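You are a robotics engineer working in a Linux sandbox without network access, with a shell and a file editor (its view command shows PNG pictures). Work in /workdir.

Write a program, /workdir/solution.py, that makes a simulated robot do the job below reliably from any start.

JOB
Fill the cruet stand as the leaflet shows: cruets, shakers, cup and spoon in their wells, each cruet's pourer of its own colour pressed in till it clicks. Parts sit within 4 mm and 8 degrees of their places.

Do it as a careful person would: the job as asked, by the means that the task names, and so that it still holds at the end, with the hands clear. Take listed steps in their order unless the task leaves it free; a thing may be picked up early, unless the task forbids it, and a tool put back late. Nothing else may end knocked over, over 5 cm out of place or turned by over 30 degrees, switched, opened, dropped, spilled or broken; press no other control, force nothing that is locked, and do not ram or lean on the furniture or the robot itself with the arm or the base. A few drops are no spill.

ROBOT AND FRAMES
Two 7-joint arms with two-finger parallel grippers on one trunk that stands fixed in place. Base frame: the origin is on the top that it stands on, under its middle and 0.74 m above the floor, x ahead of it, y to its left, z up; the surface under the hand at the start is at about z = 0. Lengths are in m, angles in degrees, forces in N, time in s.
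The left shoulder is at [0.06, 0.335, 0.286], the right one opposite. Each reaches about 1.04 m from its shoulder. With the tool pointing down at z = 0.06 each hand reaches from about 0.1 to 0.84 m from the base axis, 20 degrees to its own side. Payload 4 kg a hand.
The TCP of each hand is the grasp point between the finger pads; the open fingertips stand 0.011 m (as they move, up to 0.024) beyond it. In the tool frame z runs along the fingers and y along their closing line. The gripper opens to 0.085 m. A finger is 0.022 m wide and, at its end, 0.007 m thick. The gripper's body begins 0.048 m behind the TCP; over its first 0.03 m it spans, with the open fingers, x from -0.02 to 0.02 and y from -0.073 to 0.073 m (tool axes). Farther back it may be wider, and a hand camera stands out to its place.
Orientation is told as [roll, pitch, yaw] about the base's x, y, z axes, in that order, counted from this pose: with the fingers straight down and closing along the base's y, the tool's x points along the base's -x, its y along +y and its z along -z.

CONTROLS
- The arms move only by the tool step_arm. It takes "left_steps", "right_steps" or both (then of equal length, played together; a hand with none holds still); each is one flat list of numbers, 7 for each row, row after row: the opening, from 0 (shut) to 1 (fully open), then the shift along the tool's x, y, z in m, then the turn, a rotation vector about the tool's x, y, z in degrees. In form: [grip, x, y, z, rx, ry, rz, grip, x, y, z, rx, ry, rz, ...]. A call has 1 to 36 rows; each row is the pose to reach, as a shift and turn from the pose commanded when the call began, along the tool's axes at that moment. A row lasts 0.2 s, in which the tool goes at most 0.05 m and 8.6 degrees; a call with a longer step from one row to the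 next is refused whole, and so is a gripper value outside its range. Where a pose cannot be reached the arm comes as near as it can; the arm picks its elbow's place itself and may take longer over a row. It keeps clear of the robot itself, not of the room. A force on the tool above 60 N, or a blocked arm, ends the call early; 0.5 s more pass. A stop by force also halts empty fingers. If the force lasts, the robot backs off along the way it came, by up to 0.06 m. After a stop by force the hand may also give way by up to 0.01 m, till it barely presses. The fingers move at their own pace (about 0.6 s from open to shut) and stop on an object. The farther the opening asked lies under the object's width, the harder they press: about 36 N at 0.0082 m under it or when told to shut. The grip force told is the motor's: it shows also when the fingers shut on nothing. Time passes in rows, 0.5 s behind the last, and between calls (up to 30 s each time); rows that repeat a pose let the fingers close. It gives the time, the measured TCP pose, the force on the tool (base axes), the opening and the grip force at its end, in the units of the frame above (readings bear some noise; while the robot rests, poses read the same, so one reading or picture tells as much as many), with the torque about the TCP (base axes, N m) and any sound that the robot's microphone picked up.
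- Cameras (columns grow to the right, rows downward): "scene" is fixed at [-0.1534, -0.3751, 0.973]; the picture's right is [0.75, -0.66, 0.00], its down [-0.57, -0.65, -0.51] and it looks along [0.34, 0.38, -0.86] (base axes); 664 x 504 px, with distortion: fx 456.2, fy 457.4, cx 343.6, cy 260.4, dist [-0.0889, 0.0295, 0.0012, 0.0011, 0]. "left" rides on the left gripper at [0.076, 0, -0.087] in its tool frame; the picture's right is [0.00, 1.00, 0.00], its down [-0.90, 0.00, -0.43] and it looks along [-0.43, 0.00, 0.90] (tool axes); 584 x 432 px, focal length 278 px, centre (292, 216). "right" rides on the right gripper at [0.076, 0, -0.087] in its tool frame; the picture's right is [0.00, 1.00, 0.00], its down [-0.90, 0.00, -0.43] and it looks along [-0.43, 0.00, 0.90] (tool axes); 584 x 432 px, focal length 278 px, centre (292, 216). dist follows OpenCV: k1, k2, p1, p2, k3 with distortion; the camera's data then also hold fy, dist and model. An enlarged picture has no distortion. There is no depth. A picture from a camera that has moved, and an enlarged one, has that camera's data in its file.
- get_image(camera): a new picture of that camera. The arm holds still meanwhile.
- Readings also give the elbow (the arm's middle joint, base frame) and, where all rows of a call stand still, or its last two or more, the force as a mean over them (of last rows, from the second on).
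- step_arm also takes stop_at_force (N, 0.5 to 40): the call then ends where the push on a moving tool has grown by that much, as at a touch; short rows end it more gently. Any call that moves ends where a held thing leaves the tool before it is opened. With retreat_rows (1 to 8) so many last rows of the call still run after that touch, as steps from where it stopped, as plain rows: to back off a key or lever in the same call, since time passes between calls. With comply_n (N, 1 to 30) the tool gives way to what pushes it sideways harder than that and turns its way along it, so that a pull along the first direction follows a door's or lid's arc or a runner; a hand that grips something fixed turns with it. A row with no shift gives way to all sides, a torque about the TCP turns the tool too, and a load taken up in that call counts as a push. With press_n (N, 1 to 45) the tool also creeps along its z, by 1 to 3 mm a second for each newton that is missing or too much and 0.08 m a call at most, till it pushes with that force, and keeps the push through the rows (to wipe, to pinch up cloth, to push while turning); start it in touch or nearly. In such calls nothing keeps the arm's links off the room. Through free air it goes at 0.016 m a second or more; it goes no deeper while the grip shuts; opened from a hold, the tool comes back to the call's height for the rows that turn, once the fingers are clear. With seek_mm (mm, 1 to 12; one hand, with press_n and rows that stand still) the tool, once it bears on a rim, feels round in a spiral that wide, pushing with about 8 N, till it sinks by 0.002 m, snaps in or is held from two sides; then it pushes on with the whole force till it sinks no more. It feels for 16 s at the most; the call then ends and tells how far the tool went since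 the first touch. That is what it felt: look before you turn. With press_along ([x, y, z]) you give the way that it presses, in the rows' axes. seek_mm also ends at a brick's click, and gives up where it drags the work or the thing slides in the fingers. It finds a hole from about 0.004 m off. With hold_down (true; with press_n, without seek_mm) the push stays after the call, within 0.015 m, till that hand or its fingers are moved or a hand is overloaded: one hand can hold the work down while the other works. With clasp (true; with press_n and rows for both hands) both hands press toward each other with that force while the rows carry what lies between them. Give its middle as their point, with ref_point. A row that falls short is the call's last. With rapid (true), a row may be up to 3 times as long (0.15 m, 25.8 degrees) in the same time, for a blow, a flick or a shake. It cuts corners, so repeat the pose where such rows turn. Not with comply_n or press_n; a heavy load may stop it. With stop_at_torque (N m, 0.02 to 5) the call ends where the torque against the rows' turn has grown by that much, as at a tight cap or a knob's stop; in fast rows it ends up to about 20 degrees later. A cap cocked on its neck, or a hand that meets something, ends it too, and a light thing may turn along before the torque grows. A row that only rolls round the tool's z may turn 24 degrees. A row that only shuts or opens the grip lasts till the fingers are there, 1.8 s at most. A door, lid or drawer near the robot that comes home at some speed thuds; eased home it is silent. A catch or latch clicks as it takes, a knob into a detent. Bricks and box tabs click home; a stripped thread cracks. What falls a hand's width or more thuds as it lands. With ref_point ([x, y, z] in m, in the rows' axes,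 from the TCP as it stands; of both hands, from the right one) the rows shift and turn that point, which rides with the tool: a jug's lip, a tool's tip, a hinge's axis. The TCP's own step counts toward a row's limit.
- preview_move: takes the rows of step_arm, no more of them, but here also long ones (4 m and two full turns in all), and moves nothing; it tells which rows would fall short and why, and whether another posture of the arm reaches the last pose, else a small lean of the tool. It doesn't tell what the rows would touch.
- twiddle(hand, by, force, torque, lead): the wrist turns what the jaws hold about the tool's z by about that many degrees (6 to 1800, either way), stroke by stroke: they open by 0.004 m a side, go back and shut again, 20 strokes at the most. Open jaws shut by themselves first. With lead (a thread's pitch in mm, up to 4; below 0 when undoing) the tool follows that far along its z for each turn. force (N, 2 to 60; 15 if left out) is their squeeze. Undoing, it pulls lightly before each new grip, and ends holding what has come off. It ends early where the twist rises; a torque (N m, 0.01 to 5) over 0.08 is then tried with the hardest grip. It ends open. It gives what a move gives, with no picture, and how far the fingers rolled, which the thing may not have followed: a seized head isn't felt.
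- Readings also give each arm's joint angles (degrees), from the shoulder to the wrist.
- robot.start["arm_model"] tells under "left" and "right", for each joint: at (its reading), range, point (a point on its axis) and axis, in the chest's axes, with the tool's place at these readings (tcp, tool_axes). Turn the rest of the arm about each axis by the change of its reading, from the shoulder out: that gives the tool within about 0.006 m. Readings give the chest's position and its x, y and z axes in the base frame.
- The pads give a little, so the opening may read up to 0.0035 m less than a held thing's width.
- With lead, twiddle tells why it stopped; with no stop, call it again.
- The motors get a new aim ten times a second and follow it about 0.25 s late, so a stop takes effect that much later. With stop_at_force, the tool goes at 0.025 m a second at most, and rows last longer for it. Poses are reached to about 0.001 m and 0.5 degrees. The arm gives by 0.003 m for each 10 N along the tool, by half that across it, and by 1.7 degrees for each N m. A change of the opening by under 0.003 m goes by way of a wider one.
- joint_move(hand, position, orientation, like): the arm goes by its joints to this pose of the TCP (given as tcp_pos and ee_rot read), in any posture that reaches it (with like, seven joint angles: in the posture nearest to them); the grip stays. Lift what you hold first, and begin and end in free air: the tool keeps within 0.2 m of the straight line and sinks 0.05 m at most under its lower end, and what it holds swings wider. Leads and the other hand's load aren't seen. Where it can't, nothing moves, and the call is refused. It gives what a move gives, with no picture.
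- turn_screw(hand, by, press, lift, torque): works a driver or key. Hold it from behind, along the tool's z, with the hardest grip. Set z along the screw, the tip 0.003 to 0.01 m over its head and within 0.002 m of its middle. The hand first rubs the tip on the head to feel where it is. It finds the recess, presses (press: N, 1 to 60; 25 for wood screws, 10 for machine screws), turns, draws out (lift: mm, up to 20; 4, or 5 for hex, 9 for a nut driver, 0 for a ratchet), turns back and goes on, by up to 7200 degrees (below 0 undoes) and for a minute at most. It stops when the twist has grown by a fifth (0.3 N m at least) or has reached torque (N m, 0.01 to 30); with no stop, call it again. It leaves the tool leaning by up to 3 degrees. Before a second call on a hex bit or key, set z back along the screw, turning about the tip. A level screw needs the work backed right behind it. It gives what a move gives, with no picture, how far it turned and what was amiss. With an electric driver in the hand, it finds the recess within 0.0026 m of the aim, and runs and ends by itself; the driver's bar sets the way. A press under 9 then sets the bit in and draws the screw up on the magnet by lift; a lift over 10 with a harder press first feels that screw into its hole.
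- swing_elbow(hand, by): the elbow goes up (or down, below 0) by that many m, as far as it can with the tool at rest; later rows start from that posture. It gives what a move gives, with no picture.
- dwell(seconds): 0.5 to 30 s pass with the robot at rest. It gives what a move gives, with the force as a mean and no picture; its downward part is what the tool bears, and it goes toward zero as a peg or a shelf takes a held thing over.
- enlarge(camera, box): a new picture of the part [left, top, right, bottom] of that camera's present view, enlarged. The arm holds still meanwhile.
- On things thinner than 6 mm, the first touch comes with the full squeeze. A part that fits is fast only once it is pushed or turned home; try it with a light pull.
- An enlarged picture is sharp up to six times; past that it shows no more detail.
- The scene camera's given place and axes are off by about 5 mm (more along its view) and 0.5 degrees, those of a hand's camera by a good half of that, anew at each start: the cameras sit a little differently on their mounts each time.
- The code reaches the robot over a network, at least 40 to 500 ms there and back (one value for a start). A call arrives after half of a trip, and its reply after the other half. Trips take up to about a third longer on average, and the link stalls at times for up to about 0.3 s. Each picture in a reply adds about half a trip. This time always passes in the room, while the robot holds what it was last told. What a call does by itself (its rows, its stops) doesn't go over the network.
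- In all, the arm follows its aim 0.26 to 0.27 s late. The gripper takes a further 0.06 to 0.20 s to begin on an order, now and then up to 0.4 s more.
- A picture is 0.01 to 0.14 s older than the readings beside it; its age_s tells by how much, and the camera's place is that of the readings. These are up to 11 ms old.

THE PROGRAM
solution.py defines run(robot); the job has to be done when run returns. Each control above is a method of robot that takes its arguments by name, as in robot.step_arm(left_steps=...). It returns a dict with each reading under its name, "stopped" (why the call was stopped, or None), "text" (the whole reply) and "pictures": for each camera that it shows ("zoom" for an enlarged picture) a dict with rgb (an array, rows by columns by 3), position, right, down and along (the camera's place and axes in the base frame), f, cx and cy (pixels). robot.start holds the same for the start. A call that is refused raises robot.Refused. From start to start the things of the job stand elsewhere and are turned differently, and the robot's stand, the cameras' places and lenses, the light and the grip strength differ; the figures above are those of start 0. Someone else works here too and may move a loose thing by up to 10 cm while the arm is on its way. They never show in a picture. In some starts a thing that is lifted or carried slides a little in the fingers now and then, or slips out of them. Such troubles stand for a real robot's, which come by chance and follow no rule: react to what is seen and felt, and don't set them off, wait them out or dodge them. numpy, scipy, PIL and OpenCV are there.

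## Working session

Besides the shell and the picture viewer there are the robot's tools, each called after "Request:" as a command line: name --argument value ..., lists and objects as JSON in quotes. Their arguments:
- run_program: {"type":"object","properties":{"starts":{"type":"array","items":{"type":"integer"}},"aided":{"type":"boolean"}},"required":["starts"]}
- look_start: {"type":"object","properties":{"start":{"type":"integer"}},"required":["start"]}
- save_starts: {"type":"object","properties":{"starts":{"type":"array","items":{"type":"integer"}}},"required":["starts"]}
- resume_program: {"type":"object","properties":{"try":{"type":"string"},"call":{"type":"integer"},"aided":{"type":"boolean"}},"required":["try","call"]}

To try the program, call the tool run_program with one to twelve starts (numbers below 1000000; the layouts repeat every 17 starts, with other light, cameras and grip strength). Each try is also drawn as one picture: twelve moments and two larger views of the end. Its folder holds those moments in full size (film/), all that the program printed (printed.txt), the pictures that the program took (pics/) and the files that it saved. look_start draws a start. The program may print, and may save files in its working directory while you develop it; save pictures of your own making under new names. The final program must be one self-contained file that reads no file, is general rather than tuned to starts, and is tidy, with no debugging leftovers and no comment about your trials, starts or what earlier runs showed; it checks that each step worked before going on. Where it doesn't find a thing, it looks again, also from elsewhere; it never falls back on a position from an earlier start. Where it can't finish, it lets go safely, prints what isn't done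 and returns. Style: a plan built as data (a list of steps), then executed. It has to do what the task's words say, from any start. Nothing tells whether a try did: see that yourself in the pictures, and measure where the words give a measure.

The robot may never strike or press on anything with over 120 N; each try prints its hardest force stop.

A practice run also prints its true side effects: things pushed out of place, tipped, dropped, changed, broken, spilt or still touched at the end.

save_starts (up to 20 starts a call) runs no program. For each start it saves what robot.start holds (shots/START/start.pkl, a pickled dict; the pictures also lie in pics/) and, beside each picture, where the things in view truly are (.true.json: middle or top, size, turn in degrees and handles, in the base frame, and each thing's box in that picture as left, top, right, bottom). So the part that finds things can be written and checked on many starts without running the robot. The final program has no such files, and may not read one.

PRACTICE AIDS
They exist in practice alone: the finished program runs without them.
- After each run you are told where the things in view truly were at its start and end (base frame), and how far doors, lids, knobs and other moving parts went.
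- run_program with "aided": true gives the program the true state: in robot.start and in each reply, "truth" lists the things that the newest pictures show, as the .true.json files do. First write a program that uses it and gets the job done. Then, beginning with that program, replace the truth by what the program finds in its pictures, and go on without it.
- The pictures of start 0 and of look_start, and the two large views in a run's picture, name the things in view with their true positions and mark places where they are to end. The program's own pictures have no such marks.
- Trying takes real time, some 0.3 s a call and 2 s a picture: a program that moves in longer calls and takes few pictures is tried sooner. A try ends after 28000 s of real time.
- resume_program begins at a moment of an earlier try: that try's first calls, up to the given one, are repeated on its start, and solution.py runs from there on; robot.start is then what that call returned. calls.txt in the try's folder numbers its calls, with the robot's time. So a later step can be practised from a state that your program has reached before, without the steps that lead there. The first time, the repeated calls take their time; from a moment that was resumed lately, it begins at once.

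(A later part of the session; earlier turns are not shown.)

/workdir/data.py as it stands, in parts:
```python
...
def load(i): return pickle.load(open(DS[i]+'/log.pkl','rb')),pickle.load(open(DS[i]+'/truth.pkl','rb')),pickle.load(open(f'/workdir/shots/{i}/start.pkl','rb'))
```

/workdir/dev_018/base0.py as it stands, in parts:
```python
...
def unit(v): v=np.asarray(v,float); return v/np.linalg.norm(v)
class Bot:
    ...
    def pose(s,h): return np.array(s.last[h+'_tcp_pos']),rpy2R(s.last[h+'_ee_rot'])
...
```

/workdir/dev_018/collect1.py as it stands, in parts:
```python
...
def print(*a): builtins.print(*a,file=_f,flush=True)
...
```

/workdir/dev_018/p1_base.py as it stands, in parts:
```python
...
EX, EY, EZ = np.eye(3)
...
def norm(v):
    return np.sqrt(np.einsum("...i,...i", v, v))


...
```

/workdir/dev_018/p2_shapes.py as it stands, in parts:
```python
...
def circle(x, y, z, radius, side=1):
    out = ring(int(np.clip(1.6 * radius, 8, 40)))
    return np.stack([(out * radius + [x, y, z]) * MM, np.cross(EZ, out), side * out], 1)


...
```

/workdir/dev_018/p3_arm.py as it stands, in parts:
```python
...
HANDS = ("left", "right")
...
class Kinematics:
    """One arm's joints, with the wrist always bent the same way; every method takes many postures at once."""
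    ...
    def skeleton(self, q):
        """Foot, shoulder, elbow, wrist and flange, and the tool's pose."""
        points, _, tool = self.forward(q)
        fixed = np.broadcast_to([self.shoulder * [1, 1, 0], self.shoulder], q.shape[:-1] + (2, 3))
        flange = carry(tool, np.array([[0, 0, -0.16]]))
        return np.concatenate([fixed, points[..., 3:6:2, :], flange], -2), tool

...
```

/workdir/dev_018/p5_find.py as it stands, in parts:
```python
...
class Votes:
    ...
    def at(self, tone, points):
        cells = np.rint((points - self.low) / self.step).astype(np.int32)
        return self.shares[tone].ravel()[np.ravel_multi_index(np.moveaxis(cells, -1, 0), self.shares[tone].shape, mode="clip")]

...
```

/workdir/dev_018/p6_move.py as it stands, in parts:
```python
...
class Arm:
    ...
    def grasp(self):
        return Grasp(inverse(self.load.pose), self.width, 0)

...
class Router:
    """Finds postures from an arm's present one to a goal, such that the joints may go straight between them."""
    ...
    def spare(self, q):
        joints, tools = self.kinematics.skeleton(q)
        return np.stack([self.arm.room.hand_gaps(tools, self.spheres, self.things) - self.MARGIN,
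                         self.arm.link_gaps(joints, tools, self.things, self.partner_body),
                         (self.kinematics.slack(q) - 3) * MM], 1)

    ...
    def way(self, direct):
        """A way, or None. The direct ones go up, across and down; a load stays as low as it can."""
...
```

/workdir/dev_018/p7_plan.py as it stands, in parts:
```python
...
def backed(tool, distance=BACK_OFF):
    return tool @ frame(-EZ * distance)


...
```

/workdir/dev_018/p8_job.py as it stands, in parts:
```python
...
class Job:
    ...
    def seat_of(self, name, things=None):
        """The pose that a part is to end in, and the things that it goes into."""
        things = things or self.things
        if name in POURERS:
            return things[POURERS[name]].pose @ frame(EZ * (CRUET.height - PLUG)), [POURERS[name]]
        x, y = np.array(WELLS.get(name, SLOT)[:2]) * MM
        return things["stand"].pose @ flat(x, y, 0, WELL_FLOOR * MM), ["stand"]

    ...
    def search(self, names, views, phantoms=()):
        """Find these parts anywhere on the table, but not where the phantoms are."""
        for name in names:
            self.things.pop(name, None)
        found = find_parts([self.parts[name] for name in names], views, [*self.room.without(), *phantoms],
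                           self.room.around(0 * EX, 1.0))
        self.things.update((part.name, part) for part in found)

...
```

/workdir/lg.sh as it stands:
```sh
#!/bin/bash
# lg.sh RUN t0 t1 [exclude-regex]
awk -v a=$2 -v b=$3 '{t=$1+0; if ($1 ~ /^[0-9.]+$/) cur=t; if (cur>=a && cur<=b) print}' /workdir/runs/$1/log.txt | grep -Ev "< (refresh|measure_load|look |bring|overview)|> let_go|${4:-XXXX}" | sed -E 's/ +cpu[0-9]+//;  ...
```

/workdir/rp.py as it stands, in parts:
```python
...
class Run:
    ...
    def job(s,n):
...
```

View /workdir/tmp/m.png

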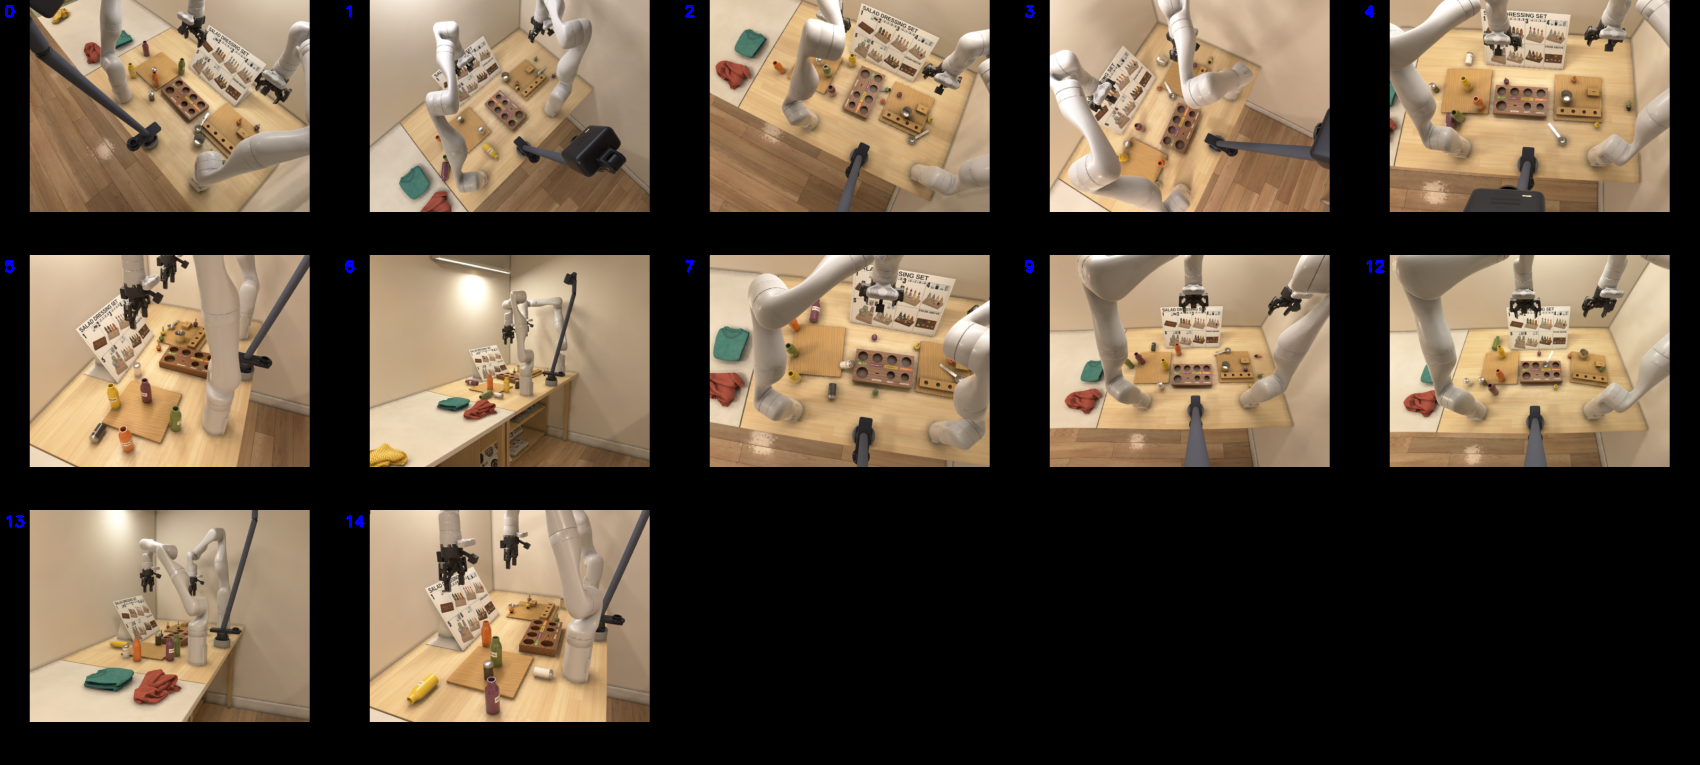

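```bash
cd /workdir && ./lg.sh 018_start2 1075 1175 'support|polish|labelled' | cut -c1-260; ./lg.sh 018_start7 1195 1226 'support|polish|labelled' | cut -c1-260; grep -h "blocked" runs/018_*/log.txt | grep call | cut -c1-400; grep -c REFUSED runs/018_*/log.txt
```

```text
1082.0 call 632 {f5} [420.5 -56.8 40.5] F [-0.3, -0.1, 0.4] w39.3 
1084.5 < close_on left = None
1087.9 call 635 {f15} [420.7 -56.5 90.9] F [0.2, -0.3, 0.0] w26.4 
1087.9 > put left None
1087.9 < choose_place left = [Place(c4.0 [441. 86. 118.] yaw-176),[oil cruet]]
1100.6 < search = [.,.,.,.,.,.]
1110.7 load v136 best 0.37 moved [-0.4 -2.6 -6. ] 29.2deg w26.4 green pourer@[441. 84. 191.] err[-0.2 -3.2 -5.8] tilt 29/1 yaw -178/-126.0 
1110.7 < check_stand [v136] = None
1110.7 < choose_place left = [Place(c1.8 [420. -89. 25.] yaw0),[]]
1110.7 < search = [.,.,.,.,.,.,.,.,.]
1114.4 call 649 joint_move {} [494.9 -104.5 430.1] F [0.3, 0.3, 0.4] w35.5 STOP stopped (right hand): the arm was blocked; the commanded pose is now the measured one
1115.7 PRINT the right arm stopped on its way: stopped (right hand): the arm was blocked; the commanded pose is now the measured one
1115.7 > free_hands
1115.7 > put left None
1115.7 < choose_place left = [Place(c1.8 [420. -89. 25.] yaw0),[]]
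1117.1 call 651 joint_move {} [494.1 -129. 446.8] F [-0.8, -0.3, 0.5] w35.9 STOP stopped (right hand): the arm was blocked; the commanded pose is now the measured one
1118.4 > put left None
1118.4 < choose_place left = [Place(c1.8 [420. -89. 25.] yaw0),[]]
1119.8 call 653 joint_move {} [492.3 -131.9 448.7] F [0.2, -0.1, 0.7] w35.9 STOP stopped (right hand): the arm was blocked (upper arm on something outside); the commanded pose is now the mea
1121.0 > put left None
1121.0 < choose_place left = [Place(c1.8 [420. -89. 25.] yaw0),[]]
1122.3 call 655 joint_move {} [490.9 -133.7 450.3] F [-0.4, -0.1, -0.4] w35.9 STOP stopped (right hand): the arm was blocked (upper arm on something outside); the commanded pose is now the m
1126.8 call 657 {f4} [443.9 102.4 149.3] F [-0.4, -1.1, -0.6] w26.4 heard:snap STOP touch
1134.6 call 661 {f15} [453.8 150.4 201.4] F [0.6, -1.0, -0.6] w35.4 
1134.6 > bring green pourer False
1134.6 > look green pourer
1135.8 call 662 joint_move {} [488.7 -135.8 452.2] F [-0.8, 0.3, -0.1] w35.9 STOP stopped (right hand): the arm was blocked; the commanded pose is now the measured one
1137.2 PRINT the right arm stopped on its way: stopped (right hand): the arm was blocked; the commanded pose is now the measured one
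1137.2 > free_hands
1137.2 > bring green pourer False
1137.2 > look green pourer
1138.5 call 664 joint_move {} [487.4 -139. 454.3] F [0.0, 1.0, 0.7] w35.9 STOP stopped (right hand): the arm was blocked; the commanded pose is now the measured one
1139.8 PRINT the right arm stopped on its way: stopped (right hand): the arm was blocked; the commanded pose is now the measured one
1139.8 > free_hands
1139.8 > bring green pourer False
1139.8 > look green pourer
1141.1 call 666 joint_move {} [486.3 -144.9 458.5] F [0.1, 0.7, 0.8] w35.9 STOP stopped (right hand): the arm was blocked (upper arm on something outside); the commanded pose is now the meas
1142.4 PRINT the right arm stopped on its way: stopped (right hand): the arm was blocked (upper arm on something outside); the commanded pose is now the measured one
1142.4 > free_hands
1142.4 > bring green pourer False
1142.4 > look green pourer
1143.8 call 668 joint_move {} [483.8 -152.8 463.7] F [-0.1, -0.3, 0.2] w35.9 STOP stopped (right hand): the arm was blocked; the commanded pose is now the measured one
1145.2 PRINT the right arm stopped on its way: stopped (right hand): the arm was blocked; the commanded pose is now the measured one
1145.2 > free_hands
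1145.2 > seat [salt shaker,pepper shaker]
1145.2 > bring salt shaker True
1145.2 > look salt shaker
1146.6 call 670 joint_move {} [482.1 -154.8 464.6] F [0.1, -0.2, 0.4] w35.9 STOP stopped (right hand): the arm was blocked; the commanded pose is now the measured one
1147.9 PRINT the right arm stopped on its way: stopped (right hand): the arm was blocked; the commanded pose is now the measured one
1147.9 > free_hands
1147.9 > bring salt shaker False
1147.9 > look salt shaker
1149.1 call 672 joint_move {} [482. -158.6 466.6] F [-0.6, -0.9, 0.5] w35.9 STOP stopped (right hand): the arm was blocked; the commanded pose is now the measured one
1150.4 PRINT the right arm stopped on its way: stopped (right hand): the arm was blocked; the commanded pose is now the measured one
1150.4 > free_hands
1150.4 > bring salt shaker False
1150.4 > look salt shaker
1164.9 < way salt shaker@[392. 435. 46.] err[-0. 0.4 -0.5] tilt 0/0 yaw -0/-142.0 = Pick(left c2.1 slant0 w35 z65 restNone)
1164.9 > grip salt shaker@[392. 435. 46.] err[-0. 0.4 -0.5] tilt 0/0 yaw -0/-142.0 Pick(left c2.1 slant0 w35 z65 restNone) [v137,v138,v139,v140]
1203.0 < way spoon@[332. -368. 17.] err[0.3 -0.4 0.7] tilt 8/82 yaw 146/146.0 = Pick(right c11.1 slant37 w14 z83 restNone)
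1203.0 > grip spoon@[332. -368. 17.] err[0.3 -0.4 0.7] tilt 8/82 yaw 146/146.0 Pick(right c11.1 slant37 w14 z83 restNone) [v140,v141,v142,v143]
1222.2 call 694 joint_move {} [305.3 -409.9 101.6] F [0.2, -0.2, 0.8] w25.5 STOP stopped (right hand): the arm was blocked; the commanded pose is now the measured one
1223.5 PRINT the right arm stopped on its way: stopped (right hand): the arm was blocked; the commanded pose is now the measured one
1223.5 > free_hands
1114.4    call 649 joint_move {} [ 494.9 -104.5  430.1] F [0.3, 0.3, 0.4] w35.5  STOP stopped (right hand): the arm was blocked; the commanded pose is now the measured one
1117.1    call 651 joint_move {} [ 494.1 -129.   446.8] F [-0.8, -0.3, 0.5] w35.9  STOP stopped (right hand): the arm was blocked; the commanded pose is now the measured one
1119.8    call 653 joint_move {} [ 492.3 -131.9  448.7] F [0.2, -0.1, 0.7] w35.9  STOP stopped (right hand): the arm was blocked (upper arm on something outside); the commanded pose is now the measured one
1122.3    call 655 joint_move {} [ 490.9 -133.7  450.3] F [-0.4, -0.1, -0.4] w35.9  STOP stopped (right hand): the arm was blocked (upper arm on something outside); the commanded pose is now the measured one
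1135.8    call 662 joint_move {} [ 488.7 -135.8  452.2] F [-0.8, 0.3, -0.1] w35.9  STOP stopped (right hand): the arm was blocked; the commanded pose is now the measured one
1138.5    call 664 joint_move {} [ 487.4 -139.   454.3] F [0.0, 1.0, 0.7] w35.9  STOP stopped (right hand): the arm was blocked; the commanded pose is now the measured one
1141.1    call 666 joint_move {} [ 486.3 -144.9  458.5] F [0.1, 0.7, 0.8] w35.9  STOP stopped (right hand): the arm was blocked (upper arm on something outside); the commanded pose is now the measured one
1143.8    call 668 joint_move {} [ 483.8 -152.8  463.7] F [-0.1, -0.3, 0.2] w35.9  STOP stopped (right hand): the arm was blocked; the commanded pose is now the measured one
1146.6    call 670 joint_move {} [ 482.1 -154.8  464.6] F [0.1, -0.2, 0.4] w35.9  STOP stopped (right hand): the arm was blocked; the commanded pose is now the measured one
1149.1    call 672 joint_move {} [ 482.  -158.6  466.6] F [-0.6, -0.9, 0.5] w35.9  STOP stopped (right hand): the arm was blocked; the commanded pose is now the measured one
1222.2    call 694 joint_move {} [ 305.3 -409.9  101.6] F [0.2, -0.2, 0.8] w25.5  STOP stopped (right hand): the arm was blocked; the commanded pose is now the measured one
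1266.4    call 712 joint_move {} [ 304.8 -411.2   89.6] F [0.6, -1.1, 1.0] w25.5  STOP stopped (right hand): the arm was blocked; the commanded pose is now the measured one
runs/018_start0/log.txt:0
runs/018_start1/log.txt:0
runs/018_start12/log.txt:6
runs/018_start13/log.txt:4
runs/018_start2/log.txt:1
runs/018_start3/log.txt:1
runs/018_start4/log.txt:0
runs/018_start6/log.txt:4
runs/018_start7/log.txt:2
runs/018_start9/log.txt:5
```

```bash
cd /workdir && grep -h REFUSED runs/018_*/log.txt | sed -E 's/ +/ /g; s/REFUSED joint_move//; s/array//' | cut -c1-200; cat > tmp/a.py <<'E'
import sys; sys.path.insert(0,'/workdir')
from rp import *
R=Run('018_start2')
for n in (135,136,137):
    j=R.job(n); a=j.arms[1]; print(n,R.recs[n]['clock'],j.room.bounds.ravel(),a.posture,'\n',a.kinematics.skeleton(a.posture)[0].round(3).tolist(),a.readings['right_elbow'])
j=R.job(136); a=j.arms[1]; print('park',a.parking[1],a.kinematics.skeleton(a.parking[1])[0].round(3).tolist())
r=Router(a,a.parking[1]); print(r.tight)
for q in r.way(True): print(q,a.kinematics.skeleton(q)[0][2],r.spare(q[None]))
E
python tmp/a.py; sed -n 640,652p runs/018_start2/calls.txt
```

```text
 220.3  it found no way there; nothing moved [-17. 9. -78. 87. 12. 69. 36.] from [([ -45., -17., -100., 77., -8., 74., -2.])]
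1506.3  it found no way there; nothing moved [ -9. 55. -18. 133. -90. 96. 7.] from [([ 22., 37., 7., 115., -52., 82., -18.])]
1508.1  it found no way there; nothing moved [ -9. 63. -16. 131. -88. 96. 13.] from [([ 6., 50., -5., 123., -70., 88., -3.])]
1508.1  it found no way there; nothing moved [ -9. 63. -16. 131. -88. 96. 13.] from [([ 6., 50., -5., 123., -70., 88., -3.])]
1835.4  it found no way there; nothing moved [ -68. -43. -117. 100. -20. 74. -116.] from [([ -47., -37., -93., 121., -34., 52., -149.])]
1842.0  it found no way there; nothing moved [ -68. -43. -117. 100. -20. 74. -116.] from [([ -58., -40., -105., 110., -28., 63., -132.])]
1306.5  it found no way there; nothing moved [ 48. 21. 0. 50. -0. 109. 42.] from [([ 16., 1., -43., 69., 11., 95., 60.])]
1309.8  it found no way there; nothing moved [ 48. 21. 0. 50. -0. 109. 42.] from [([ 37., 14., -15., 56., 4., 105., 48.])]
1309.8  it found no way there; nothing moved [ 48. 21. 0. 50. -0. 109. 42.] from [([ 37., 14., -15., 56., 4., 105., 48.])]
1311.4  it found no way there; nothing moved [ 48. 21. 0. 50. -0. 109. 42.] from [([ 42., 18., -8., 52., 2., 108., 45.])]
 754.0  it found no way there; nothing moved [-40. 5. -88. 97. 9. 62. -51.] from [([ -74., -22., -110., 91., -15., 62., -78.])]
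 647.6  it found no way there; nothing moved [ 18. -58. -33. 32. -30. 30. 26.] from [([ 8., -26., -45., 52., 19., 61., -2.])]
 486.2  it found no way there; nothing moved [ 106. 10. 81. 108. 6. 62. -106.] from [([120., -34., 124., 126., -4., 38., -79.])]
 729.5  it found no way there; nothing moved [ 16. -56. -33. 22. -44. 30. 22.] from [([ -0., -20., -69., 47., 34., 62., -10.])]
 729.5  it found no way there; nothing moved [ 10. -39. -67. 40. 30. 45. -1.] from [([ -0., -20., -69., 47., 34., 62., -10.])]
 731.7  it found no way there; nothing moved [ 5. -49. -46. 20. 19. 30. 20.] from [([ 1., -34., -57., 32., 24., 47., 7.])]
 541.8  it found no way there; nothing moved [ -85. -19. -111. 80. -9. 73. -50.] from [([-65., 4., -81., 91., 8., 68., -16.])]
1015.0  it found no way there; nothing moved [ 36. -63. -19. 37. -4. 46. -51.] from [([ 59., -28., -29., 55., 55., 82., -54.])]
 999.1  it found no way there; nothing moved [ 4. -53. -49. 26. -26. 42. 20.] from [([-29., -31., -41., 49., -22., 68., 23.])]
1143.8  it found no way there; nothing moved [-29. -30. -66. 34. 73. 73. -85.] from [([ -17., -37., -74., 22., 100., 65., -122.])]
1145.6  it found no way there; nothing moved [-29. -30. -64. 34. 70. 73. -85.] from [([ -24., -33., -70., 28., 86., 69., -103.])]
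1145.6  it found no way there; nothing moved [-29. -30. -65. 34. 71. 73. -85.] from [([ -24., -33., -70., 28., 86., 69., -103.])]
1145.6  it found no way there; nothing moved [-27. -31. -67. 32. 77. 72. -91.] from [([ -24., -33., -70., 28., 86., 69., -103.])]
135 1110.7 [ 0.   -0.45  0.72  0.75] [  1.3  37.8 -21.8  61.6 -28.1  90.9 -18.1] 
 [[0.06, -0.33, 0.0], [0.06, -0.33, 0.286], [0.316, -0.33, 0.62], [0.606, -0.214, 0.582], [0.556, -0.128, 0.471]] [0.3173, -0.3311, 0.6188]
136 1110.7 [ 0.   -0.45  0.72  0.75] [  1.3  37.8 -21.8  61.6 -28.1  90.9 -18.1] 
 [[0.06, -0.33, 0.0], [0.06, -0.33, 0.286], [0.316, -0.33, 0.62], [0.606, -0.214, 0.582], [0.556, -0.128, 0.471]] [0.3173, -0.3311, 0.6188]
137 1160.7 [ 0.   -0.45  0.72  0.75] [-60.9 -13.8 -39.2  72.4 -17.5  94.2  15.5] 
 [[0.06, -0.33, 0.0], [0.06, -0.33, 0.286], [0.003, -0.242, 0.693], [0.27, -0.321, 0.84], [0.333, -0.32, 0.705]] [0.0019, -0.2425, 0.693]
park [-64.77 -14.75 -40.66  72.38 -19.13  94.73  17.38] [[0.06, -0.33, 0.0], [0.06, -0.33, 0.286], [0.006, -0.232, 0.692], [0.269, -0.32, 0.84], [0.332, -0.32, 0.705]]
[[-0. -0. -0.]
 [-0. -0. -0.]]
[  1.3  37.8 -21.8  61.6 -28.1  90.9 -18.1] [ 0.32 -0.33  0.62] [[0.01 0.04 0.02]]
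[ -6.15  24.44 -19.95  78.67 -15.55  82.96 -28.61] [ 0.23 -0.35  0.67] [[0.01 0.02 0.03]]
[-64.77 -14.75 -40.66  72.38 -19.13  94.73  17.38] [ 0.01 -0.23  0.69] [[0.01 0.04 0.02]]
640 1100.6 s dwell
641 1100.8 s enlarge
642 1103.4 s joint_move
643 1105.5 s joint_move
644 1107.5 s joint_move
645 1109.5 s joint_move
646 1110.7 s dwell
647 1110.9 s enlarge
648 1111.5 s get_image
649 1114.4 s joint_move
650 1115.7 s dwell
651 1117.1 s joint_move
652 1118.4 s dwell
```

```bash
cd /workdir && ./lg.sh 018_start7 1223 1345 'support|polish|labelled' | cut -c1-200; cat > tmp/a.py <<'E'
import sys; sys.path.insert(0,'/workdir')
from rp import *
R=Run('018_start7')
j=R.job(143); sp=j.things['spoon']; r=R.recs[144]; 
for n in range(143,152): print(n,R.recs[n]['clock'],R.recs[n]['stack'][-1],R.recs[n]['hand'],R.recs[n]['readings']['right_joint angles'],R.recs[n]['readings']['right_tcp_pos'])
j.things['spoon']=sp=sp.at(R.recs[144]['things']['spoon'])
w=j.planner.way(sp,*j.seat_of('spoon')); print(w.cost,w.posture,backed(sp.pose@w.grasp.tool)); a=w.arm; print(a.kinematics.limits.T); print(a.kinematics.skeleton(w.posture)[0].round(3), j.room.bounds)
E
python tmp/a.py
```

```text
1223.5 PRINT the right arm stopped on its way: stopped (right hand): the arm was blocked; the commanded pose is now the measured one
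1223.5 > free_hands
1226.5 call 696 {f15} [305.2 -410.2 140.7] F [-0.4, 0.6, 0.7] w25.5 
1226.5 > bring spoon False
1226.5 > look spoon
1241.9 < way spoon@[332. -368. 17.] err[0.5 -0.2 0.6] tilt 8/82 yaw 146/146.0 = Pick(right c12.1 slant37 w14 z83 restNone)
1241.9 > grip spoon@[332. -368. 17.] err[0.5 -0.2 0.6] tilt 8/82 yaw 146/146.0 Pick(right c12.1 slant37 w14 z83 restNone) [v144,v145,v146,v147]
1266.4 call 712 joint_move {} [304.8 -411.2 89.6] F [0.6, -1.1, 1.0] w25.5 STOP stopped (right hand): the arm was blocked; the commanded pose is now the measured one
1267.8 PRINT the right arm stopped on its way: stopped (right hand): the arm was blocked; the commanded pose is now the measured one
1267.8 > free_hands
1270.6 call 714 {f15} [304.5 -410.8 129.2] F [0.8, -0.1, 0.3] w25.5 
1270.6 > bring spoon False
1270.6 > look spoon
1285.8 < way spoon@[332. -368. 16.] err[0.2 -0.4 -0.2] tilt 8/82 yaw 146/146.0 = Pick(right c12.0 slant37 w14 z83 restNone)
1285.8 > grip spoon@[332. -368. 16.] err[0.2 -0.4 -0.2] tilt 8/82 yaw 146/146.0 Pick(right c12.0 slant37 w14 z83 restNone) [v148,v149,v150,v151]
1309.5 PRINT the spoon may have been moved
1309.5 > free_hands
1313.0 call 733 {f15} [304.2 -410.3 113.7] F [0.0, 0.1, -0.1] w25.5 
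1313.0 > bring spoon False
1313.0 > look spoon
1327.3 < way spoon@[332. -368. 15.] err[0.3 -0.4 -0.5] tilt 8/82 yaw 146/146.0 = Pick(right c12.4 slant37 w14 z83 restNone)
1327.3 > grip spoon@[332. -368. 15.] err[0.3 -0.4 -0.5] tilt 8/82 yaw 146/146.0 Pick(right c12.4 slant37 w14 z83 restNone) [v153,v154,v155,v156]
143 1203.0 look right [34.0, 35.6, 81.5, 116.6, -38.5, 77.9, -54.6] [0.3552, -0.3869, 0.1819]
144 1234.2 look right [17.0, 13.9, 52.7, 123.8, -26.2, 59.0, -68.5] [0.3354, -0.3931, 0.1838]
145 1234.2 look right [17.0, 13.9, 52.7, 123.8, -26.2, 59.0, -68.5] [0.3354, -0.3931, 0.1838]
146 1241.9 look right [97.6, 47.4, 99.3, 115.4, -19.5, 72.6, -139.4] [0.3269, -0.2504, 0.2311]
147 1241.9 look right [97.6, 47.4, 99.3, 115.4, -19.5, 72.6, -139.4] [0.3269, -0.2504, 0.2311]
148 1278.0 look right [15.6, 14.1, 51.6, 123.5, -26.3, 59.4, -68.2] [0.3353, -0.3939, 0.1837]
149 1278.0 look right [15.6, 14.1, 51.6, 123.5, -26.3, 59.4, -68.2] [0.3353, -0.3939, 0.1837]
150 1285.8 look right [97.4, 47.3, 99.3, 115.4, -19.6, 72.5, -139.2] [0.3274, -0.2507, 0.2308]
151 1285.8 look right [97.4, 47.3, 99.3, 115.4, -19.6, 72.5, -139.2] [0.3274, -0.2507, 0.2308]
11.115421883339703 [-35.    47.06  42.62 137.84 -64.85  72.97  13.29] [[-0.39 -0.83  0.4   0.3 ]
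 [-0.59  0.56  0.59 -0.41]
 [-0.71 -0.   -0.71  0.07]
 [ 0.    0.    0.    1.  ]]
[[-175. -126. -175.    2. -175.    6. -175.]
 [ 175.  126.  175.  145.  175.  117.  175.]]
[[ 0.06 -0.33  0.  ]
 [ 0.06 -0.33  0.29]
 [ 0.31 -0.51  0.57]
 [ 0.18 -0.59  0.29]
 [ 0.24 -0.5   0.19]] [[ 0.   -0.66]
 [ 0.73  0.56]]
```

```bash
cd /workdir && cat > tmp/a.py <<'E'
import sys; sys.path.insert(0,'/workdir')
from rp import *
ims=[]
for i in (1,2,7,13):
    S=pickle.load(open(f'/workdir/shots/{i}/start.pkl','rb')); p=S['pictures']['scene']; z=3
    im=cv2.resize(np.ascontiguousarray(np.asarray(p['rgb'])[...,::-1]),None,fx=z,fy=z,interpolation=cv2.INTER_CUBIC)
    Rm=np.array([p['right'],p['down'],p['along']]); K=np.array([[p['f'],0,p['cx']],[0,p.get('fy',p['f']),p['cy']],[0,0,1]])
    def pr(P): return cv2.projectPoints((P-p['position'])@Rm.T,np.zeros(3),np.zeros(3),K,np.array(p.get('dist',[0]*5),float))[0][:,0]
    pts=[]
    for h in HANDS:
        k=Kinematics(S,h); J=k.skeleton(np.array(S[h+'_joint angles']))[0]
        for c,r in zip(J[1:4],(.056,.056,.05)):
            s=unit(c-p['position']); u=unit(np.cross(s,EZ)); w=np.cross(s,u)
            for rr,col in ((r,(255,0,0)),(r+.02,(0,0,255))):
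                a=np.radians(np.arange(0,360,10))[:,None]
                for q in pr(c+rr*(np.cos(a)*u+np.sin(a)*w)): cv2.circle(im,tuple((q*z).astype(int).tolist()),3,col,-1)
    ims.append(cv2.resize(im,(830,630),interpolation=cv2.INTER_AREA))
cv2.imwrite('tmp/m.png',np.vstack([np.hstack(ims[:2]),np.hstack(ims[2:])]))
E
python tmp/a.py
```

```text
(no output)
```

View /workdir/tmp/m.png

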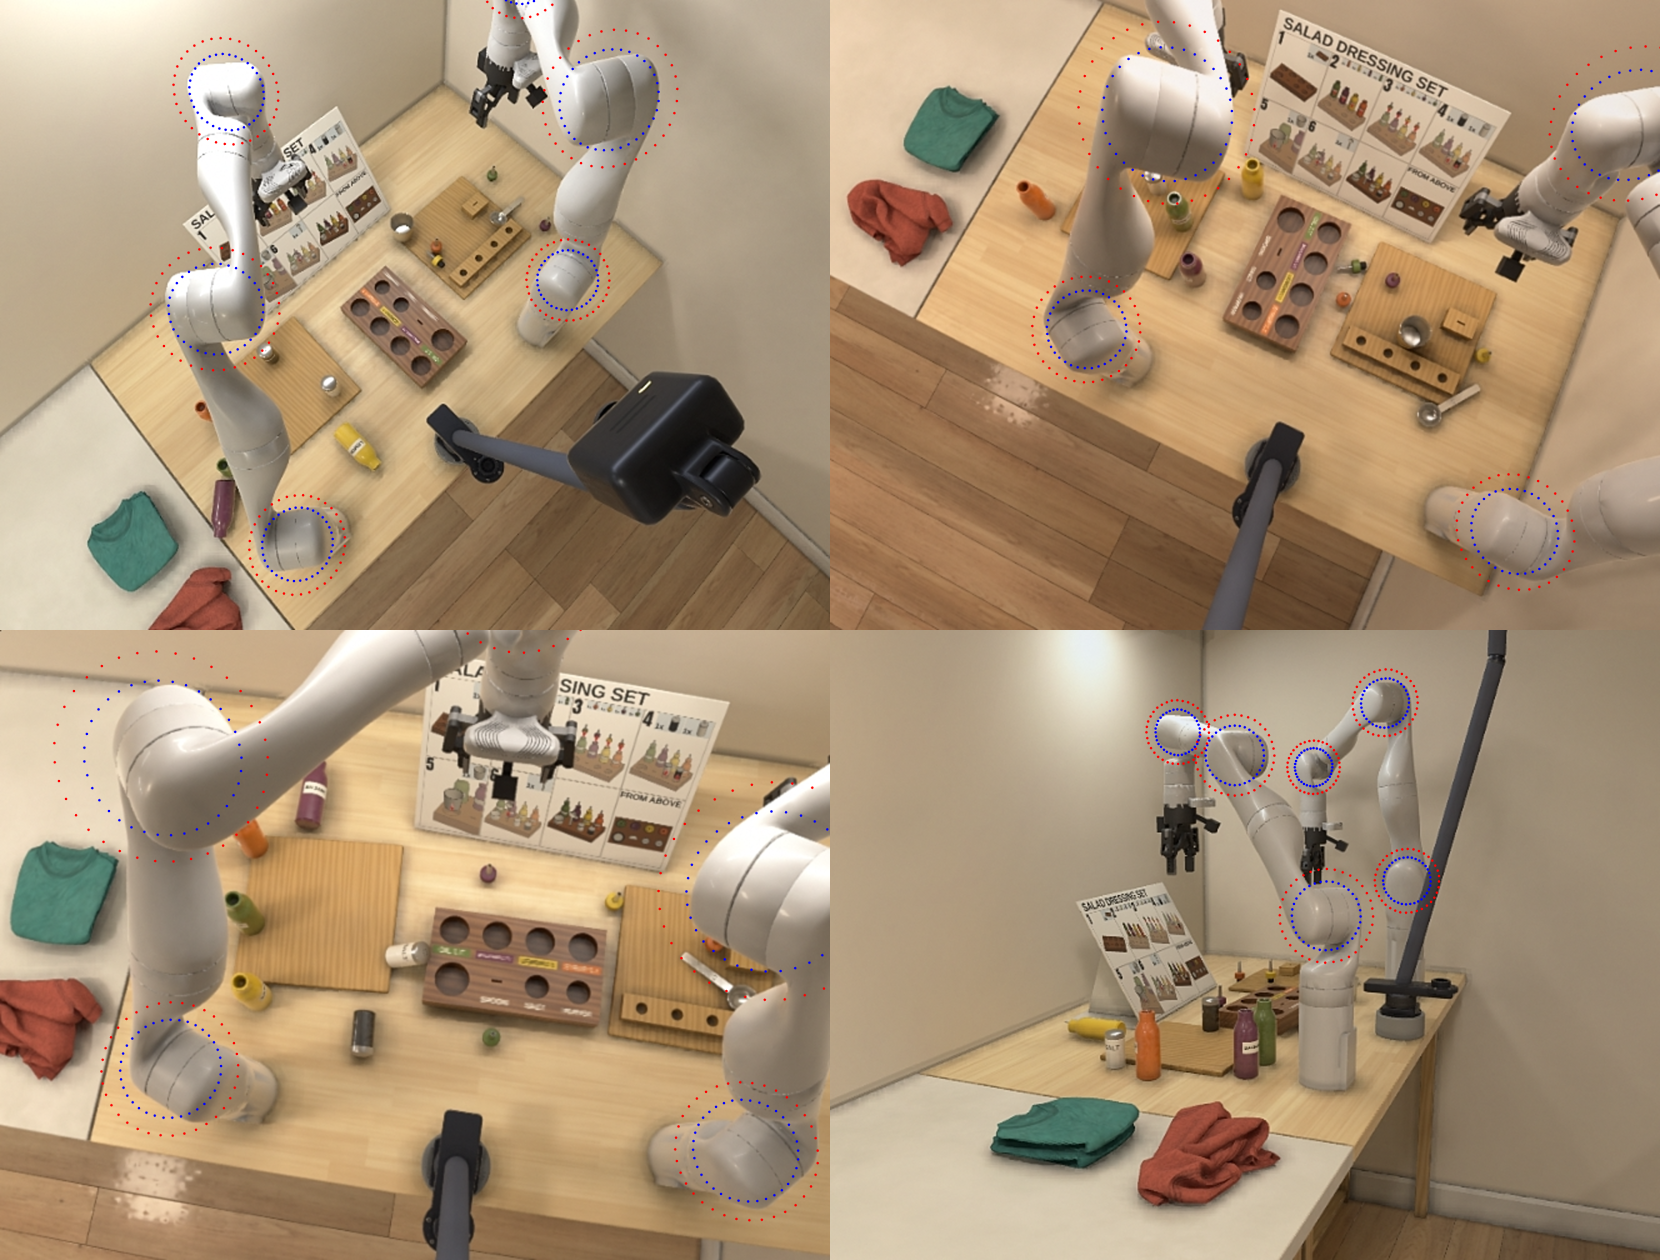

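```bash
cd /workdir && python - <<'E'
import re,glob,numpy as np
rows=[]
for f in sorted(glob.glob('runs/018_*/log.txt')):
    for l in open(f):
        m=re.search(r'load v(\d+) best (\S+) moved \[(.*?)\] (\S+)deg w(\S+) (.*?)@\[.*?\] err\[(.*?)\] tilt (\S+)/(\S+) yaw (\S+)/(\S+)(.*)',l)
        if m:
            mv=np.array(m[3].split(),float); e=np.array(m[7].split(),float); rows.append((m[6],np.linalg.norm(e),e))
            if np.linalg.norm(e)>2.2 or float(m[4])>4 or np.linalg.norm(mv)>3 or 'NOW' in m[12]: print(f[14:16],m[1],m[6][:9],'s',m[2],'mv',mv,m[4],'err',e,'tilt',m[8],m[9],m[12])
for k in ('cruet','pourer','shaker','cup','spoon'):
    e=np.array([r[2] for r in rows if k in r[0]]); print(k,len(e),np.median(np.abs(e),0),np.percentile(np.abs(e),85,axis=0).round(1))
E
```

```text
0/ 89 yellow po s 0.24 mv [ 0.3  0.4 -3.8] 1.0 err [-0.   0.9 -0.1] tilt 1 0  
0/ 139 spoon s 0.35 mv [-50.7   2.7  26.1] 78.8 err [-50.7   1.4  25.9] tilt 11 2  
1/ 145 green pou s 0.43 mv [ 0.9 -0.9  0. ] 6.7 err [ 1.  -1.5  0.4] tilt 7 1  
1/ 222 spoon s 0.16 mv [-0.1  6.3  1.6] 0.2 err [0.3 6.9 1.8] tilt 90 0  
12 59 oil cruet s 0.48 mv [-0.8 -2.4 -1.4] 4.4 err [ 0.1  0.5 -0.5] tilt 5 5  
12 209 spoon s 0.27 mv [-0.9  0.2  2.3] 2.0 err [-2.7 -6.4 -1.7] tilt 88 8  
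12 212 spoon s 0.22 mv [-7.7  0.9 -2.6] 3.6 err [ -7.6 -10.7  -4.7] tilt 86 15  
13 159 spoon s 0.30 mv [  0.  -22.9  -2.3] 29.4 err [  0.1 -23.2  -2.5] tilt 120 1  
2/ 136 green pou s 0.37 mv [-0.4 -2.6 -6. ] 29.2 err [-0.2 -3.2 -5.8] tilt 29 1  
2/ 182 spoon s 0.20 mv [  0.8 -15.5   2.1] 11.4 err [ 0.1 -1.8 -0.1] tilt 102 11  
2/ 185 spoon s 0.23 mv [-0.1 -0.2  0.1] 0.8 err [-0.3 -2.5 -0.2] tilt 89 1  
3/ 76 green pou s 0.25 mv [-5.4 -3.5  2.1] 29.4 err [-6.1 -3.4  3.3] tilt 29 1  
3/ 79 green pou s 0.57 mv [-0.9 -4.4 -6.2] 30.2 err [0.2 0.  0.1] tilt 29 28  
3/ 149 pepper sh s 0.35 mv [-2.7 -1.9 -1.3] 5.4 err [-2.5 -1.1 -1. ] tilt 5 0  
3/ 159 cup s 0.30 mv [ 0.2 -0.4 -4.5] 0.4 err [-0.   0.2 -2.9] tilt 84 85  
3/ 182 spoon s 0.28 mv [ 5.   0.2 -9.6] 29.4 err [ 4.   0.3 -9.7] tilt 61 0  
3/ 185 spoon s 0.28 mv [0.  8.1 6.2] 33.1 err [ 0.   2.8 -2.5] tilt 41 53  
3/ 188 spoon s 0.23 mv [ 1.9  0.1 -9.1] 27.8 err [ 5.9  0.7 -9. ] tilt 62 3  
3/ 191 spoon s 0.31 mv [0.1 6.7 6.6] 28.3 err [ 0.1  3.1 -3.2] tilt 36 58  
3/ 194 spoon s 0.22 mv [2.1 0.1 0. ] 0.5 err [6.8 0.3 0.4] tilt 90 4  
3/ 197 spoon s 0.21 mv [-0.1 -0.   0.1] 0.4 err [6.4 0.1 0.5] tilt 91 4  
3/ 200 spoon s 0.49 mv [-1.5  2.7  8.6] 1.7 err [-0.9  1.4  1.8] tilt 6 87  
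3/ 213 spoon s 0.24 mv [ 2.5  0.2 -1.2] 0.5 err [ 2.8  0.4 -0.3] tilt 90 0  
3/ 223 spoon s 0.25 mv [7.1 0.5 2.9] 4.9 err [6.9 0.5 0.9] tilt 95 0  
3/ 226 spoon s 0.23 mv [-0.3 -0.  -0.3] 0.3 err [6.5 0.5 0.6] tilt 90 5  
3/ 229 spoon s 0.44 mv [-3.3  5.8  8.2] 2.1 err [-2.8  5.   1.8] tilt 6 86  
4/ 98 purple po s 0.36 mv [ 1.2  0.7 -0.1] 4.5 err [ 1.4  0.6 -0.6] tilt 6 1  
6/ 176 cup s 0.18 mv [-0.2  0.4  0.2] 16.0 err [-0.   0.7  1. ] tilt 16 1  
6/ 179 cup s 0.22 mv [ 0.1  0.  -0.1] 16.4 err [-0.   0.6  0.6] tilt 16 17  
6/ 182 cup s 0.21 mv [ 0.2 -1.1 -0.5] 17.4 err [-0.4 -0.8  0.1] tilt 18 0  
6/ 185 cup s 0.19 mv [0.  0.9 0.9] 17.1 err [-0.3  0.4  1.1] tilt 17 18  
6/ 198 spoon s 0.21 mv [  1.5 -20.9  -5.2] 80.4 err [  1.2 -19.   -5.2] tilt 158 0  
7/ 97 yellow po s 0.55 mv [ 0.4 -0.  -3.3] 0.5 err [ 0.8 -0.3 -0.3] tilt 1 0  
7/ 160 spoon s 0.37 mv [ 2.3 -0.1 -0.9] 0.9 err [ 2.1  0.5 -0.9] tilt 89 0  
9/ 89 green pou s 0.48 mv [ 5.5 -1.1 -3.5] 47.3 err [ 5.5 -2.6 -3.1] tilt 47 1  
9/ 92 green pou s 0.37 mv [ 2.8 -3.1  3.8] 31.2 err [-1.4  2.3  5.6] tilt 31 47  
9/ 95 green pou s 0.61 mv [-5.1  0.2 -3.9] 17.2 err [-0.   0.2  0.3] tilt 17 16  
9/ 130 yellow po s 0.31 mv [-1.2 -0.7  0.4] 5.7 err [-1.2 -1.2  0.1] tilt 6 1  
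9/ 160 pepper sh s 0.35 mv [-1.  -0.3 -3.3] 3.1 err [ 0.4 -0.2  0.9] tilt 3 3  
cruet 62 [0.3  0.35 0.5 ] [0.6 0.6 1.1]
pourer 47 [0.3 0.3 0.5] [1.  0.9 0.8]
shaker 22 [0.3  0.35 0.6 ] [0.5 0.6 1. ]
cup 15 [0.4 0.4 0.5] [0.5 0.7 1. ]
spoon 28 [1.1  1.15 1.15] [6.5 6.3 4.6]
```

```bash
cd /workdir && cat dev/p4_vision.py
```

```text
# ---------------------------------------------------------------- pictures

class Thing:
    """A shape with patches of known tone (the first is the most telling) and, once found, a pose."""

    def __init__(self, name, shape, paint, pose=None):
        self.name, self.shape, self.paint, self.pose = name, shape, paint, pose
        if pose is not None:
            self.centre, self.skin = carry(pose, shape.centre[None])[0], carry(pose, shape.skin)
            self.low, self.high = self.skin.min(0) - MM, self.skin.max(0) + MM

    def at(self, pose):
        return Thing(self.name, self.shape, self.paint, pose)

    def spun(self, spin, shift=0):
        """The thing turned about its centre, and shifted."""
        return self.at(frame(self.centre + shift, spin) @ shifted(self.pose, -self.centre))

    def distance(self, points):
        return self.shape.distance(local(self.pose, points))


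# A tone is a band of colours from dark to bright, each as log(red / green), log(green / blue) and
# log(green) less those of the stand's wood, and the band's spread in the first two.
TONES = {
    "table": ((-0.12, 0.01, 0.0), (-0.24, -0.15, 0.95), 0.015, 0.035),
    "bamboo": ((-0.05, 0.19, -0.3), (-0.11, 0.04, 0.65), 0.012, 0.04),
    "walnut": ((0.07, 0.16, -0.8), (-0.05, -0.1, 0.35), 0.015, 0.06),
    "green": ((-0.36, 0.24, -0.45), (-0.36, 0.1, 0.4), 0.04, 0.1),
    "purple": ((0.12, -0.48, -0.9), (0.02, -0.4, 0.2), 0.06, 0.08),
    "yellow": ((-0.12, 0.72, 0.0), (-0.16, 0.52, 0.85), 0.025, 0.15),
    "orange": ((0.28, 0.44, -0.35), (0.17, 0.12, 0.4), 0.03, 0.11),
    "steel": ((-0.17, -0.12, -0.5), (-0.37, -0.38, 1.1), 0.015, 0.07),
    "white": ((-0.22, -0.17, 0.25), (-0.33, -0.31, 1.0), 0.015, 0.04),
    "black": ((-0.17, -0.08, -1.1), (-0.2, -0.1, -0.1), 0.02, 0.15),
}
BACKGROUND = {"table": 2.0, "bamboo": 1.0, "walnut": 1.0}
TONE_CELL, TONE_LOW, TONE_CELLS = np.array([0.0125, 0.025, 0.08]), np.array([-0.3, -0.4, 2.9]), (104, 88, 36)


def colour(rgb):
    logs = np.log(rgb + 8)
    return np.stack([logs[..., 0] - logs[..., 1], logs[..., 1] - logs[..., 2], logs[..., 1]], -1)


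def tone_cells(rgb):
    cells = ((colour(rgb) - TONE_LOW) / TONE_CELL).astype(int)
    return np.ravel_multi_index(np.moveaxis(cells, -1, 0), TONE_CELLS, mode="clip")


class Lens:
    """A hand camera: where it sits on its gripper, how far its focal length is off, and how it shows colours."""

    def __init__(self, picture, tool):
        axes = np.transpose([picture["right"], picture["down"], picture["along"]])
        self.mount = inverse(tool) @ frame(picture["position"], Rotation.from_matrix(axes).as_matrix())
        self.size, self.focal = np.array(picture["rgb"].shape[1::-1]), picture["f"]
        self.stretch, self.palette = 1.0, {}

    def pixels(self, tool, points):
        seen = local(tool @ self.mount, points)
        return self.size / 2 + self.focal * seen[:, :2] / np.maximum(seen[:, 2:], 0.02)

    def balance(self, wood, doubt=1.0):
        """Tabulate how likely each colour is each tone, given the colour that the stand's wood has here."""
        random, counts = np.random.default_rng(0), {}
        for name, (dark, bright, red_spread, blue_spread) in TONES.items():
            share, (red, blue, light) = random.random((60000, 1)), random.normal(size=(3, 60000)) * doubt
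            blue *= blue_spread
            band = wood + dark + share * np.subtract(bright, dark)
            red, blue, green = (band + np.column_stack([red * red_spread + 0.3 * blue, blue, 0.06 * light])).T
            rgb = np.clip(np.exp(np.column_stack([green + red, green, green - blue])) - 8, 0, 255)
            cells = np.bincount(tone_cells(rgb), minlength=np.prod(TONE_CELLS)).reshape(TONE_CELLS)
            counts[name] = ndimage.gaussian_filter(cells.astype(np.float32), 0.8).ravel()
        for name, count in counts.items():
            rivals = sum(counts[rival] * weight for rival, weight in BACKGROUND.items() if rival != name)
            self.palette[name] = count / (count + rivals + 0.3)


def sample(image, pixels):
    pixels = np.nan_to_num(pixels).astype(np.float32)
    values = cv2.remap(image, pixels.reshape(len(pixels), -1, 2), None, cv2.INTER_LINEAR, borderMode=cv2.BORDER_REPLICATE)
    return values.reshape(pixels.shape[:-1] + image.shape[2:])


class View:
    """One picture of a hand camera, with the robot's own body masked out."""
    CONTRAST = np.array([[0.2, 0.3, 0.1], [1.0, -1.0, 0.0], [0.0, 0.8, -0.8]], np.float32)
    AROUND = unit([p for p in grid(*[(-1, 0, 1)] * 3) if p.any()])

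    def __init__(self, picture, lens, tool, body):
        self.lens, self.tool, self.focal = lens, tool, picture["f"]
        self.middle = np.array([picture["cx"], picture["cy"]]) - 0.5
        self.rgb = cv2.GaussianBlur(np.asarray(picture["rgb"], np.float32), (0, 0), 0.8)
        self.features = self.rgb @ self.CONTRAST.T * np.float32(150 / np.percentile(self.rgb[..., 1], 75))
        self.body, self.cells = body, tone_cells(self.rgb)
        self.mask()

    def mask(self):
        self.open = np.zeros(self.rgb.shape[:2], np.uint8)
        self.open[3:-3, 3:-3] = 1
        for capsule in self.body:
            self.paint_over(self.open, np.linspace(capsule[:3], capsule[3:6], 6)[:, None] + self.AROUND * capsule[6] * 1.08)
        self.open = cv2.erode(self.open, np.ones((5, 5), np.uint8))

    def paint_over(self, mask, points):
        points = points[local(self.pose, points)[..., 2] > 0.02]
        if len(points) > 2:
            cv2.fillConvexPoly(mask, cv2.convexHull(np.rint(self.project(points)).astype(np.int32)), 0)

    @property
    def pose(self):
        return self.tool @ self.lens.mount

    @property
    def f(self):
        return self.focal * self.lens.stretch

    def tone(self, name):
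        return self.lens.palette[name][self.cells]

    def cell_at(self, points):
        return tone_cells(sample(self.rgb, self.project(points)))

    def project(self, points):
        seen = local(self.pose, points)
        return self.middle + self.f * seen[..., :2] / np.maximum(seen[..., 2:], 1e-3)

    def sees(self, points, things=()):
        """Which points lie in the open part of the picture with none of the things before them."""
        if not len(points):
            return np.zeros(0, bool)
        free = sample(self.open, self.project(points)) > 0
        rays = unit(self.pose[:3, 3] - points)
        if things:
            offsets = np.array([thing.centre for thing in things])[:, None] - points
            reaches, tops = np.transpose([(thing.shape.reach, thing.high[2]) for thing in things])[..., None]
            middles = np.sum(offsets * rays, -1)
            halves = np.sqrt(np.maximum(reaches ** 2 - np.sum(offsets ** 2, -1) + middles ** 2, 0))
            tests = (halves > 0) & (middles + halves > 2 * MM) & ((points[:, 2] < tops) | (rays[:, 2] < 0))
            for thing, middle, half, test in zip(things, middles, halves, tests):
                if (test := test & free).any():
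                    near, far = np.maximum(middle - half, 1.5 * MM)[test, None], (middle + half)[test, None]
                    probes = points[test, None] + (near * (far / near) ** np.linspace(0, 1, 24))[..., None] * rays[test, None]
                    free[test] = ~thing.shape.contains(local(thing.pose, probes)).any(1)
        return free

    def outline(self, thing, others=()):
        """The thing's edges that show here: places, pixels, outward directions and pixels per metre."""
        edges = moved(thing.pose, thing.shape.outline(local(thing.pose, self.pose[:3, 3])))
        edges = edges[self.sees(edges[:, 0], [thing, *others])]
        pixels = self.project(edges[:, 0])
        along, outward = (self.project(edges[:, 0] + 1e-4 * edges[:, i]) - pixels for i in (1, 2))
        normals = unit(along[:, ::-1] * [1, -1])
        normals *= np.where(np.sum(normals * outward, 1) < 0, -1, 1)[:, None]
        return edges[:, 0], pixels, normals, self.f / local(self.pose, edges[:, 0])[:, 2]

    def edge_near(self, pixels, normals, reach):
        """How far along each normal the best edge lies (pixels), and how clear it is (0 to 1)."""
        steps = np.linspace(-1.2, 1.2, 19)
        middles = pixels[:, None] + (steps * reach[:, None])[..., None] * normals[:, None]
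        half = (np.maximum(reach * 0.1, 0.9)[:, None] * normals)[:, None]
        strength = norm(sample(self.features, middles + half) - sample(self.features, middles - half))
        before, here, after = strength[:, :-2], strength[:, 1:-1], strength[:, 2:]
        worth = (here >= before) * (here >= after) * here / (here + 12) * np.exp(-steps[1:-1] ** 2)
        best = worth.argmax(1)
        before, here, after, worth = (v[np.arange(len(best)), best] for v in (before, here, after, worth))
        between_steps = np.clip((after - before) / (4 * here - 2 * before - 2 * after + 1e-6), -0.5, 0.5)
        return (steps[best + 1] + between_steps * (steps[1] - steps[0])) * reach, (worth > 0) * here / (here + 8)


def fit(thing, views, freedom, reaches, others=(), lens=None):
    """The thing moved till its edges meet those in the pictures.

    freedom holds one shift and turn (base axes, about the thing's centre) in each column, as large as
    is likely. The edges are sought within each of the reaches in turn. A given lens is adjusted too.
    """
    lens_freedom = np.array([4 * MM] * 3 + [0.01] * 3 + [0.01]) if lens else np.zeros(0)
    gone = np.zeros(freedom.shape[1] + len(lens_freedom))
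    for reach in reaches:
        rates, misses, weights, scales = [], [], [], []
        for view in views:
            places, pixels, normals, density = view.outline(thing, others)
            if not len(places):
                continue
            span = np.maximum(reach * density, 1.5)
            miss, clear = view.edge_near(pixels, normals, span)
            radial = np.sum(normals * (pixels - view.middle), 1)
            slope = np.column_stack([normals, -radial / view.f]) * density[:, None]
            pull = slope @ view.pose[:3, :3].T
            rate = np.hstack([pull, np.cross(places - thing.centre, pull)]) @ freedom
            if lens:
                own = np.column_stack([-slope, -np.cross(local(view.pose, places), slope), radial])
                rate = np.hstack([rate, own * lens_freedom * (view.lens is lens)])
            rates.append(rate), misses.append(miss), scales.append(0.3 * span)
            weights.append(clear / (1.0 + (0.3 * span) ** 2))
        if not rates:
            break
        rates, misses, weights, scales = map(np.concatenate, (rates, misses, weights, scales))
        step = np.zeros(len(gone))
        for softness in (3, 1.5, 1, 1):
            trust = weights / (1 + ((misses - rates @ step) / (softness * scales)) ** 2) ** 2
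            step = np.linalg.solve((rates.T * trust) @ rates + np.eye(len(gone)), (rates.T * trust) @ misses - gone)
        gone += step
        twist = freedom @ step[:freedom.shape[1]]
        thing = thing.spun(from_vector(twist[3:]), twist[:3])
        if lens:
            change = step[freedom.shape[1]:] * lens_freedom
            lens.mount = lens.mount @ frame(change[:3], from_vector(change[3:6]))
            lens.stretch *= 1 + change[6]
    return thing


def leeway(shift, lift, tilt, yaw):
    """A freedom for fit: sideways and upward in mm, tilting and turning in degrees."""
    return np.diag([shift * MM, shift * MM, lift * MM, *np.radians([tilt, tilt, yaw])])
```

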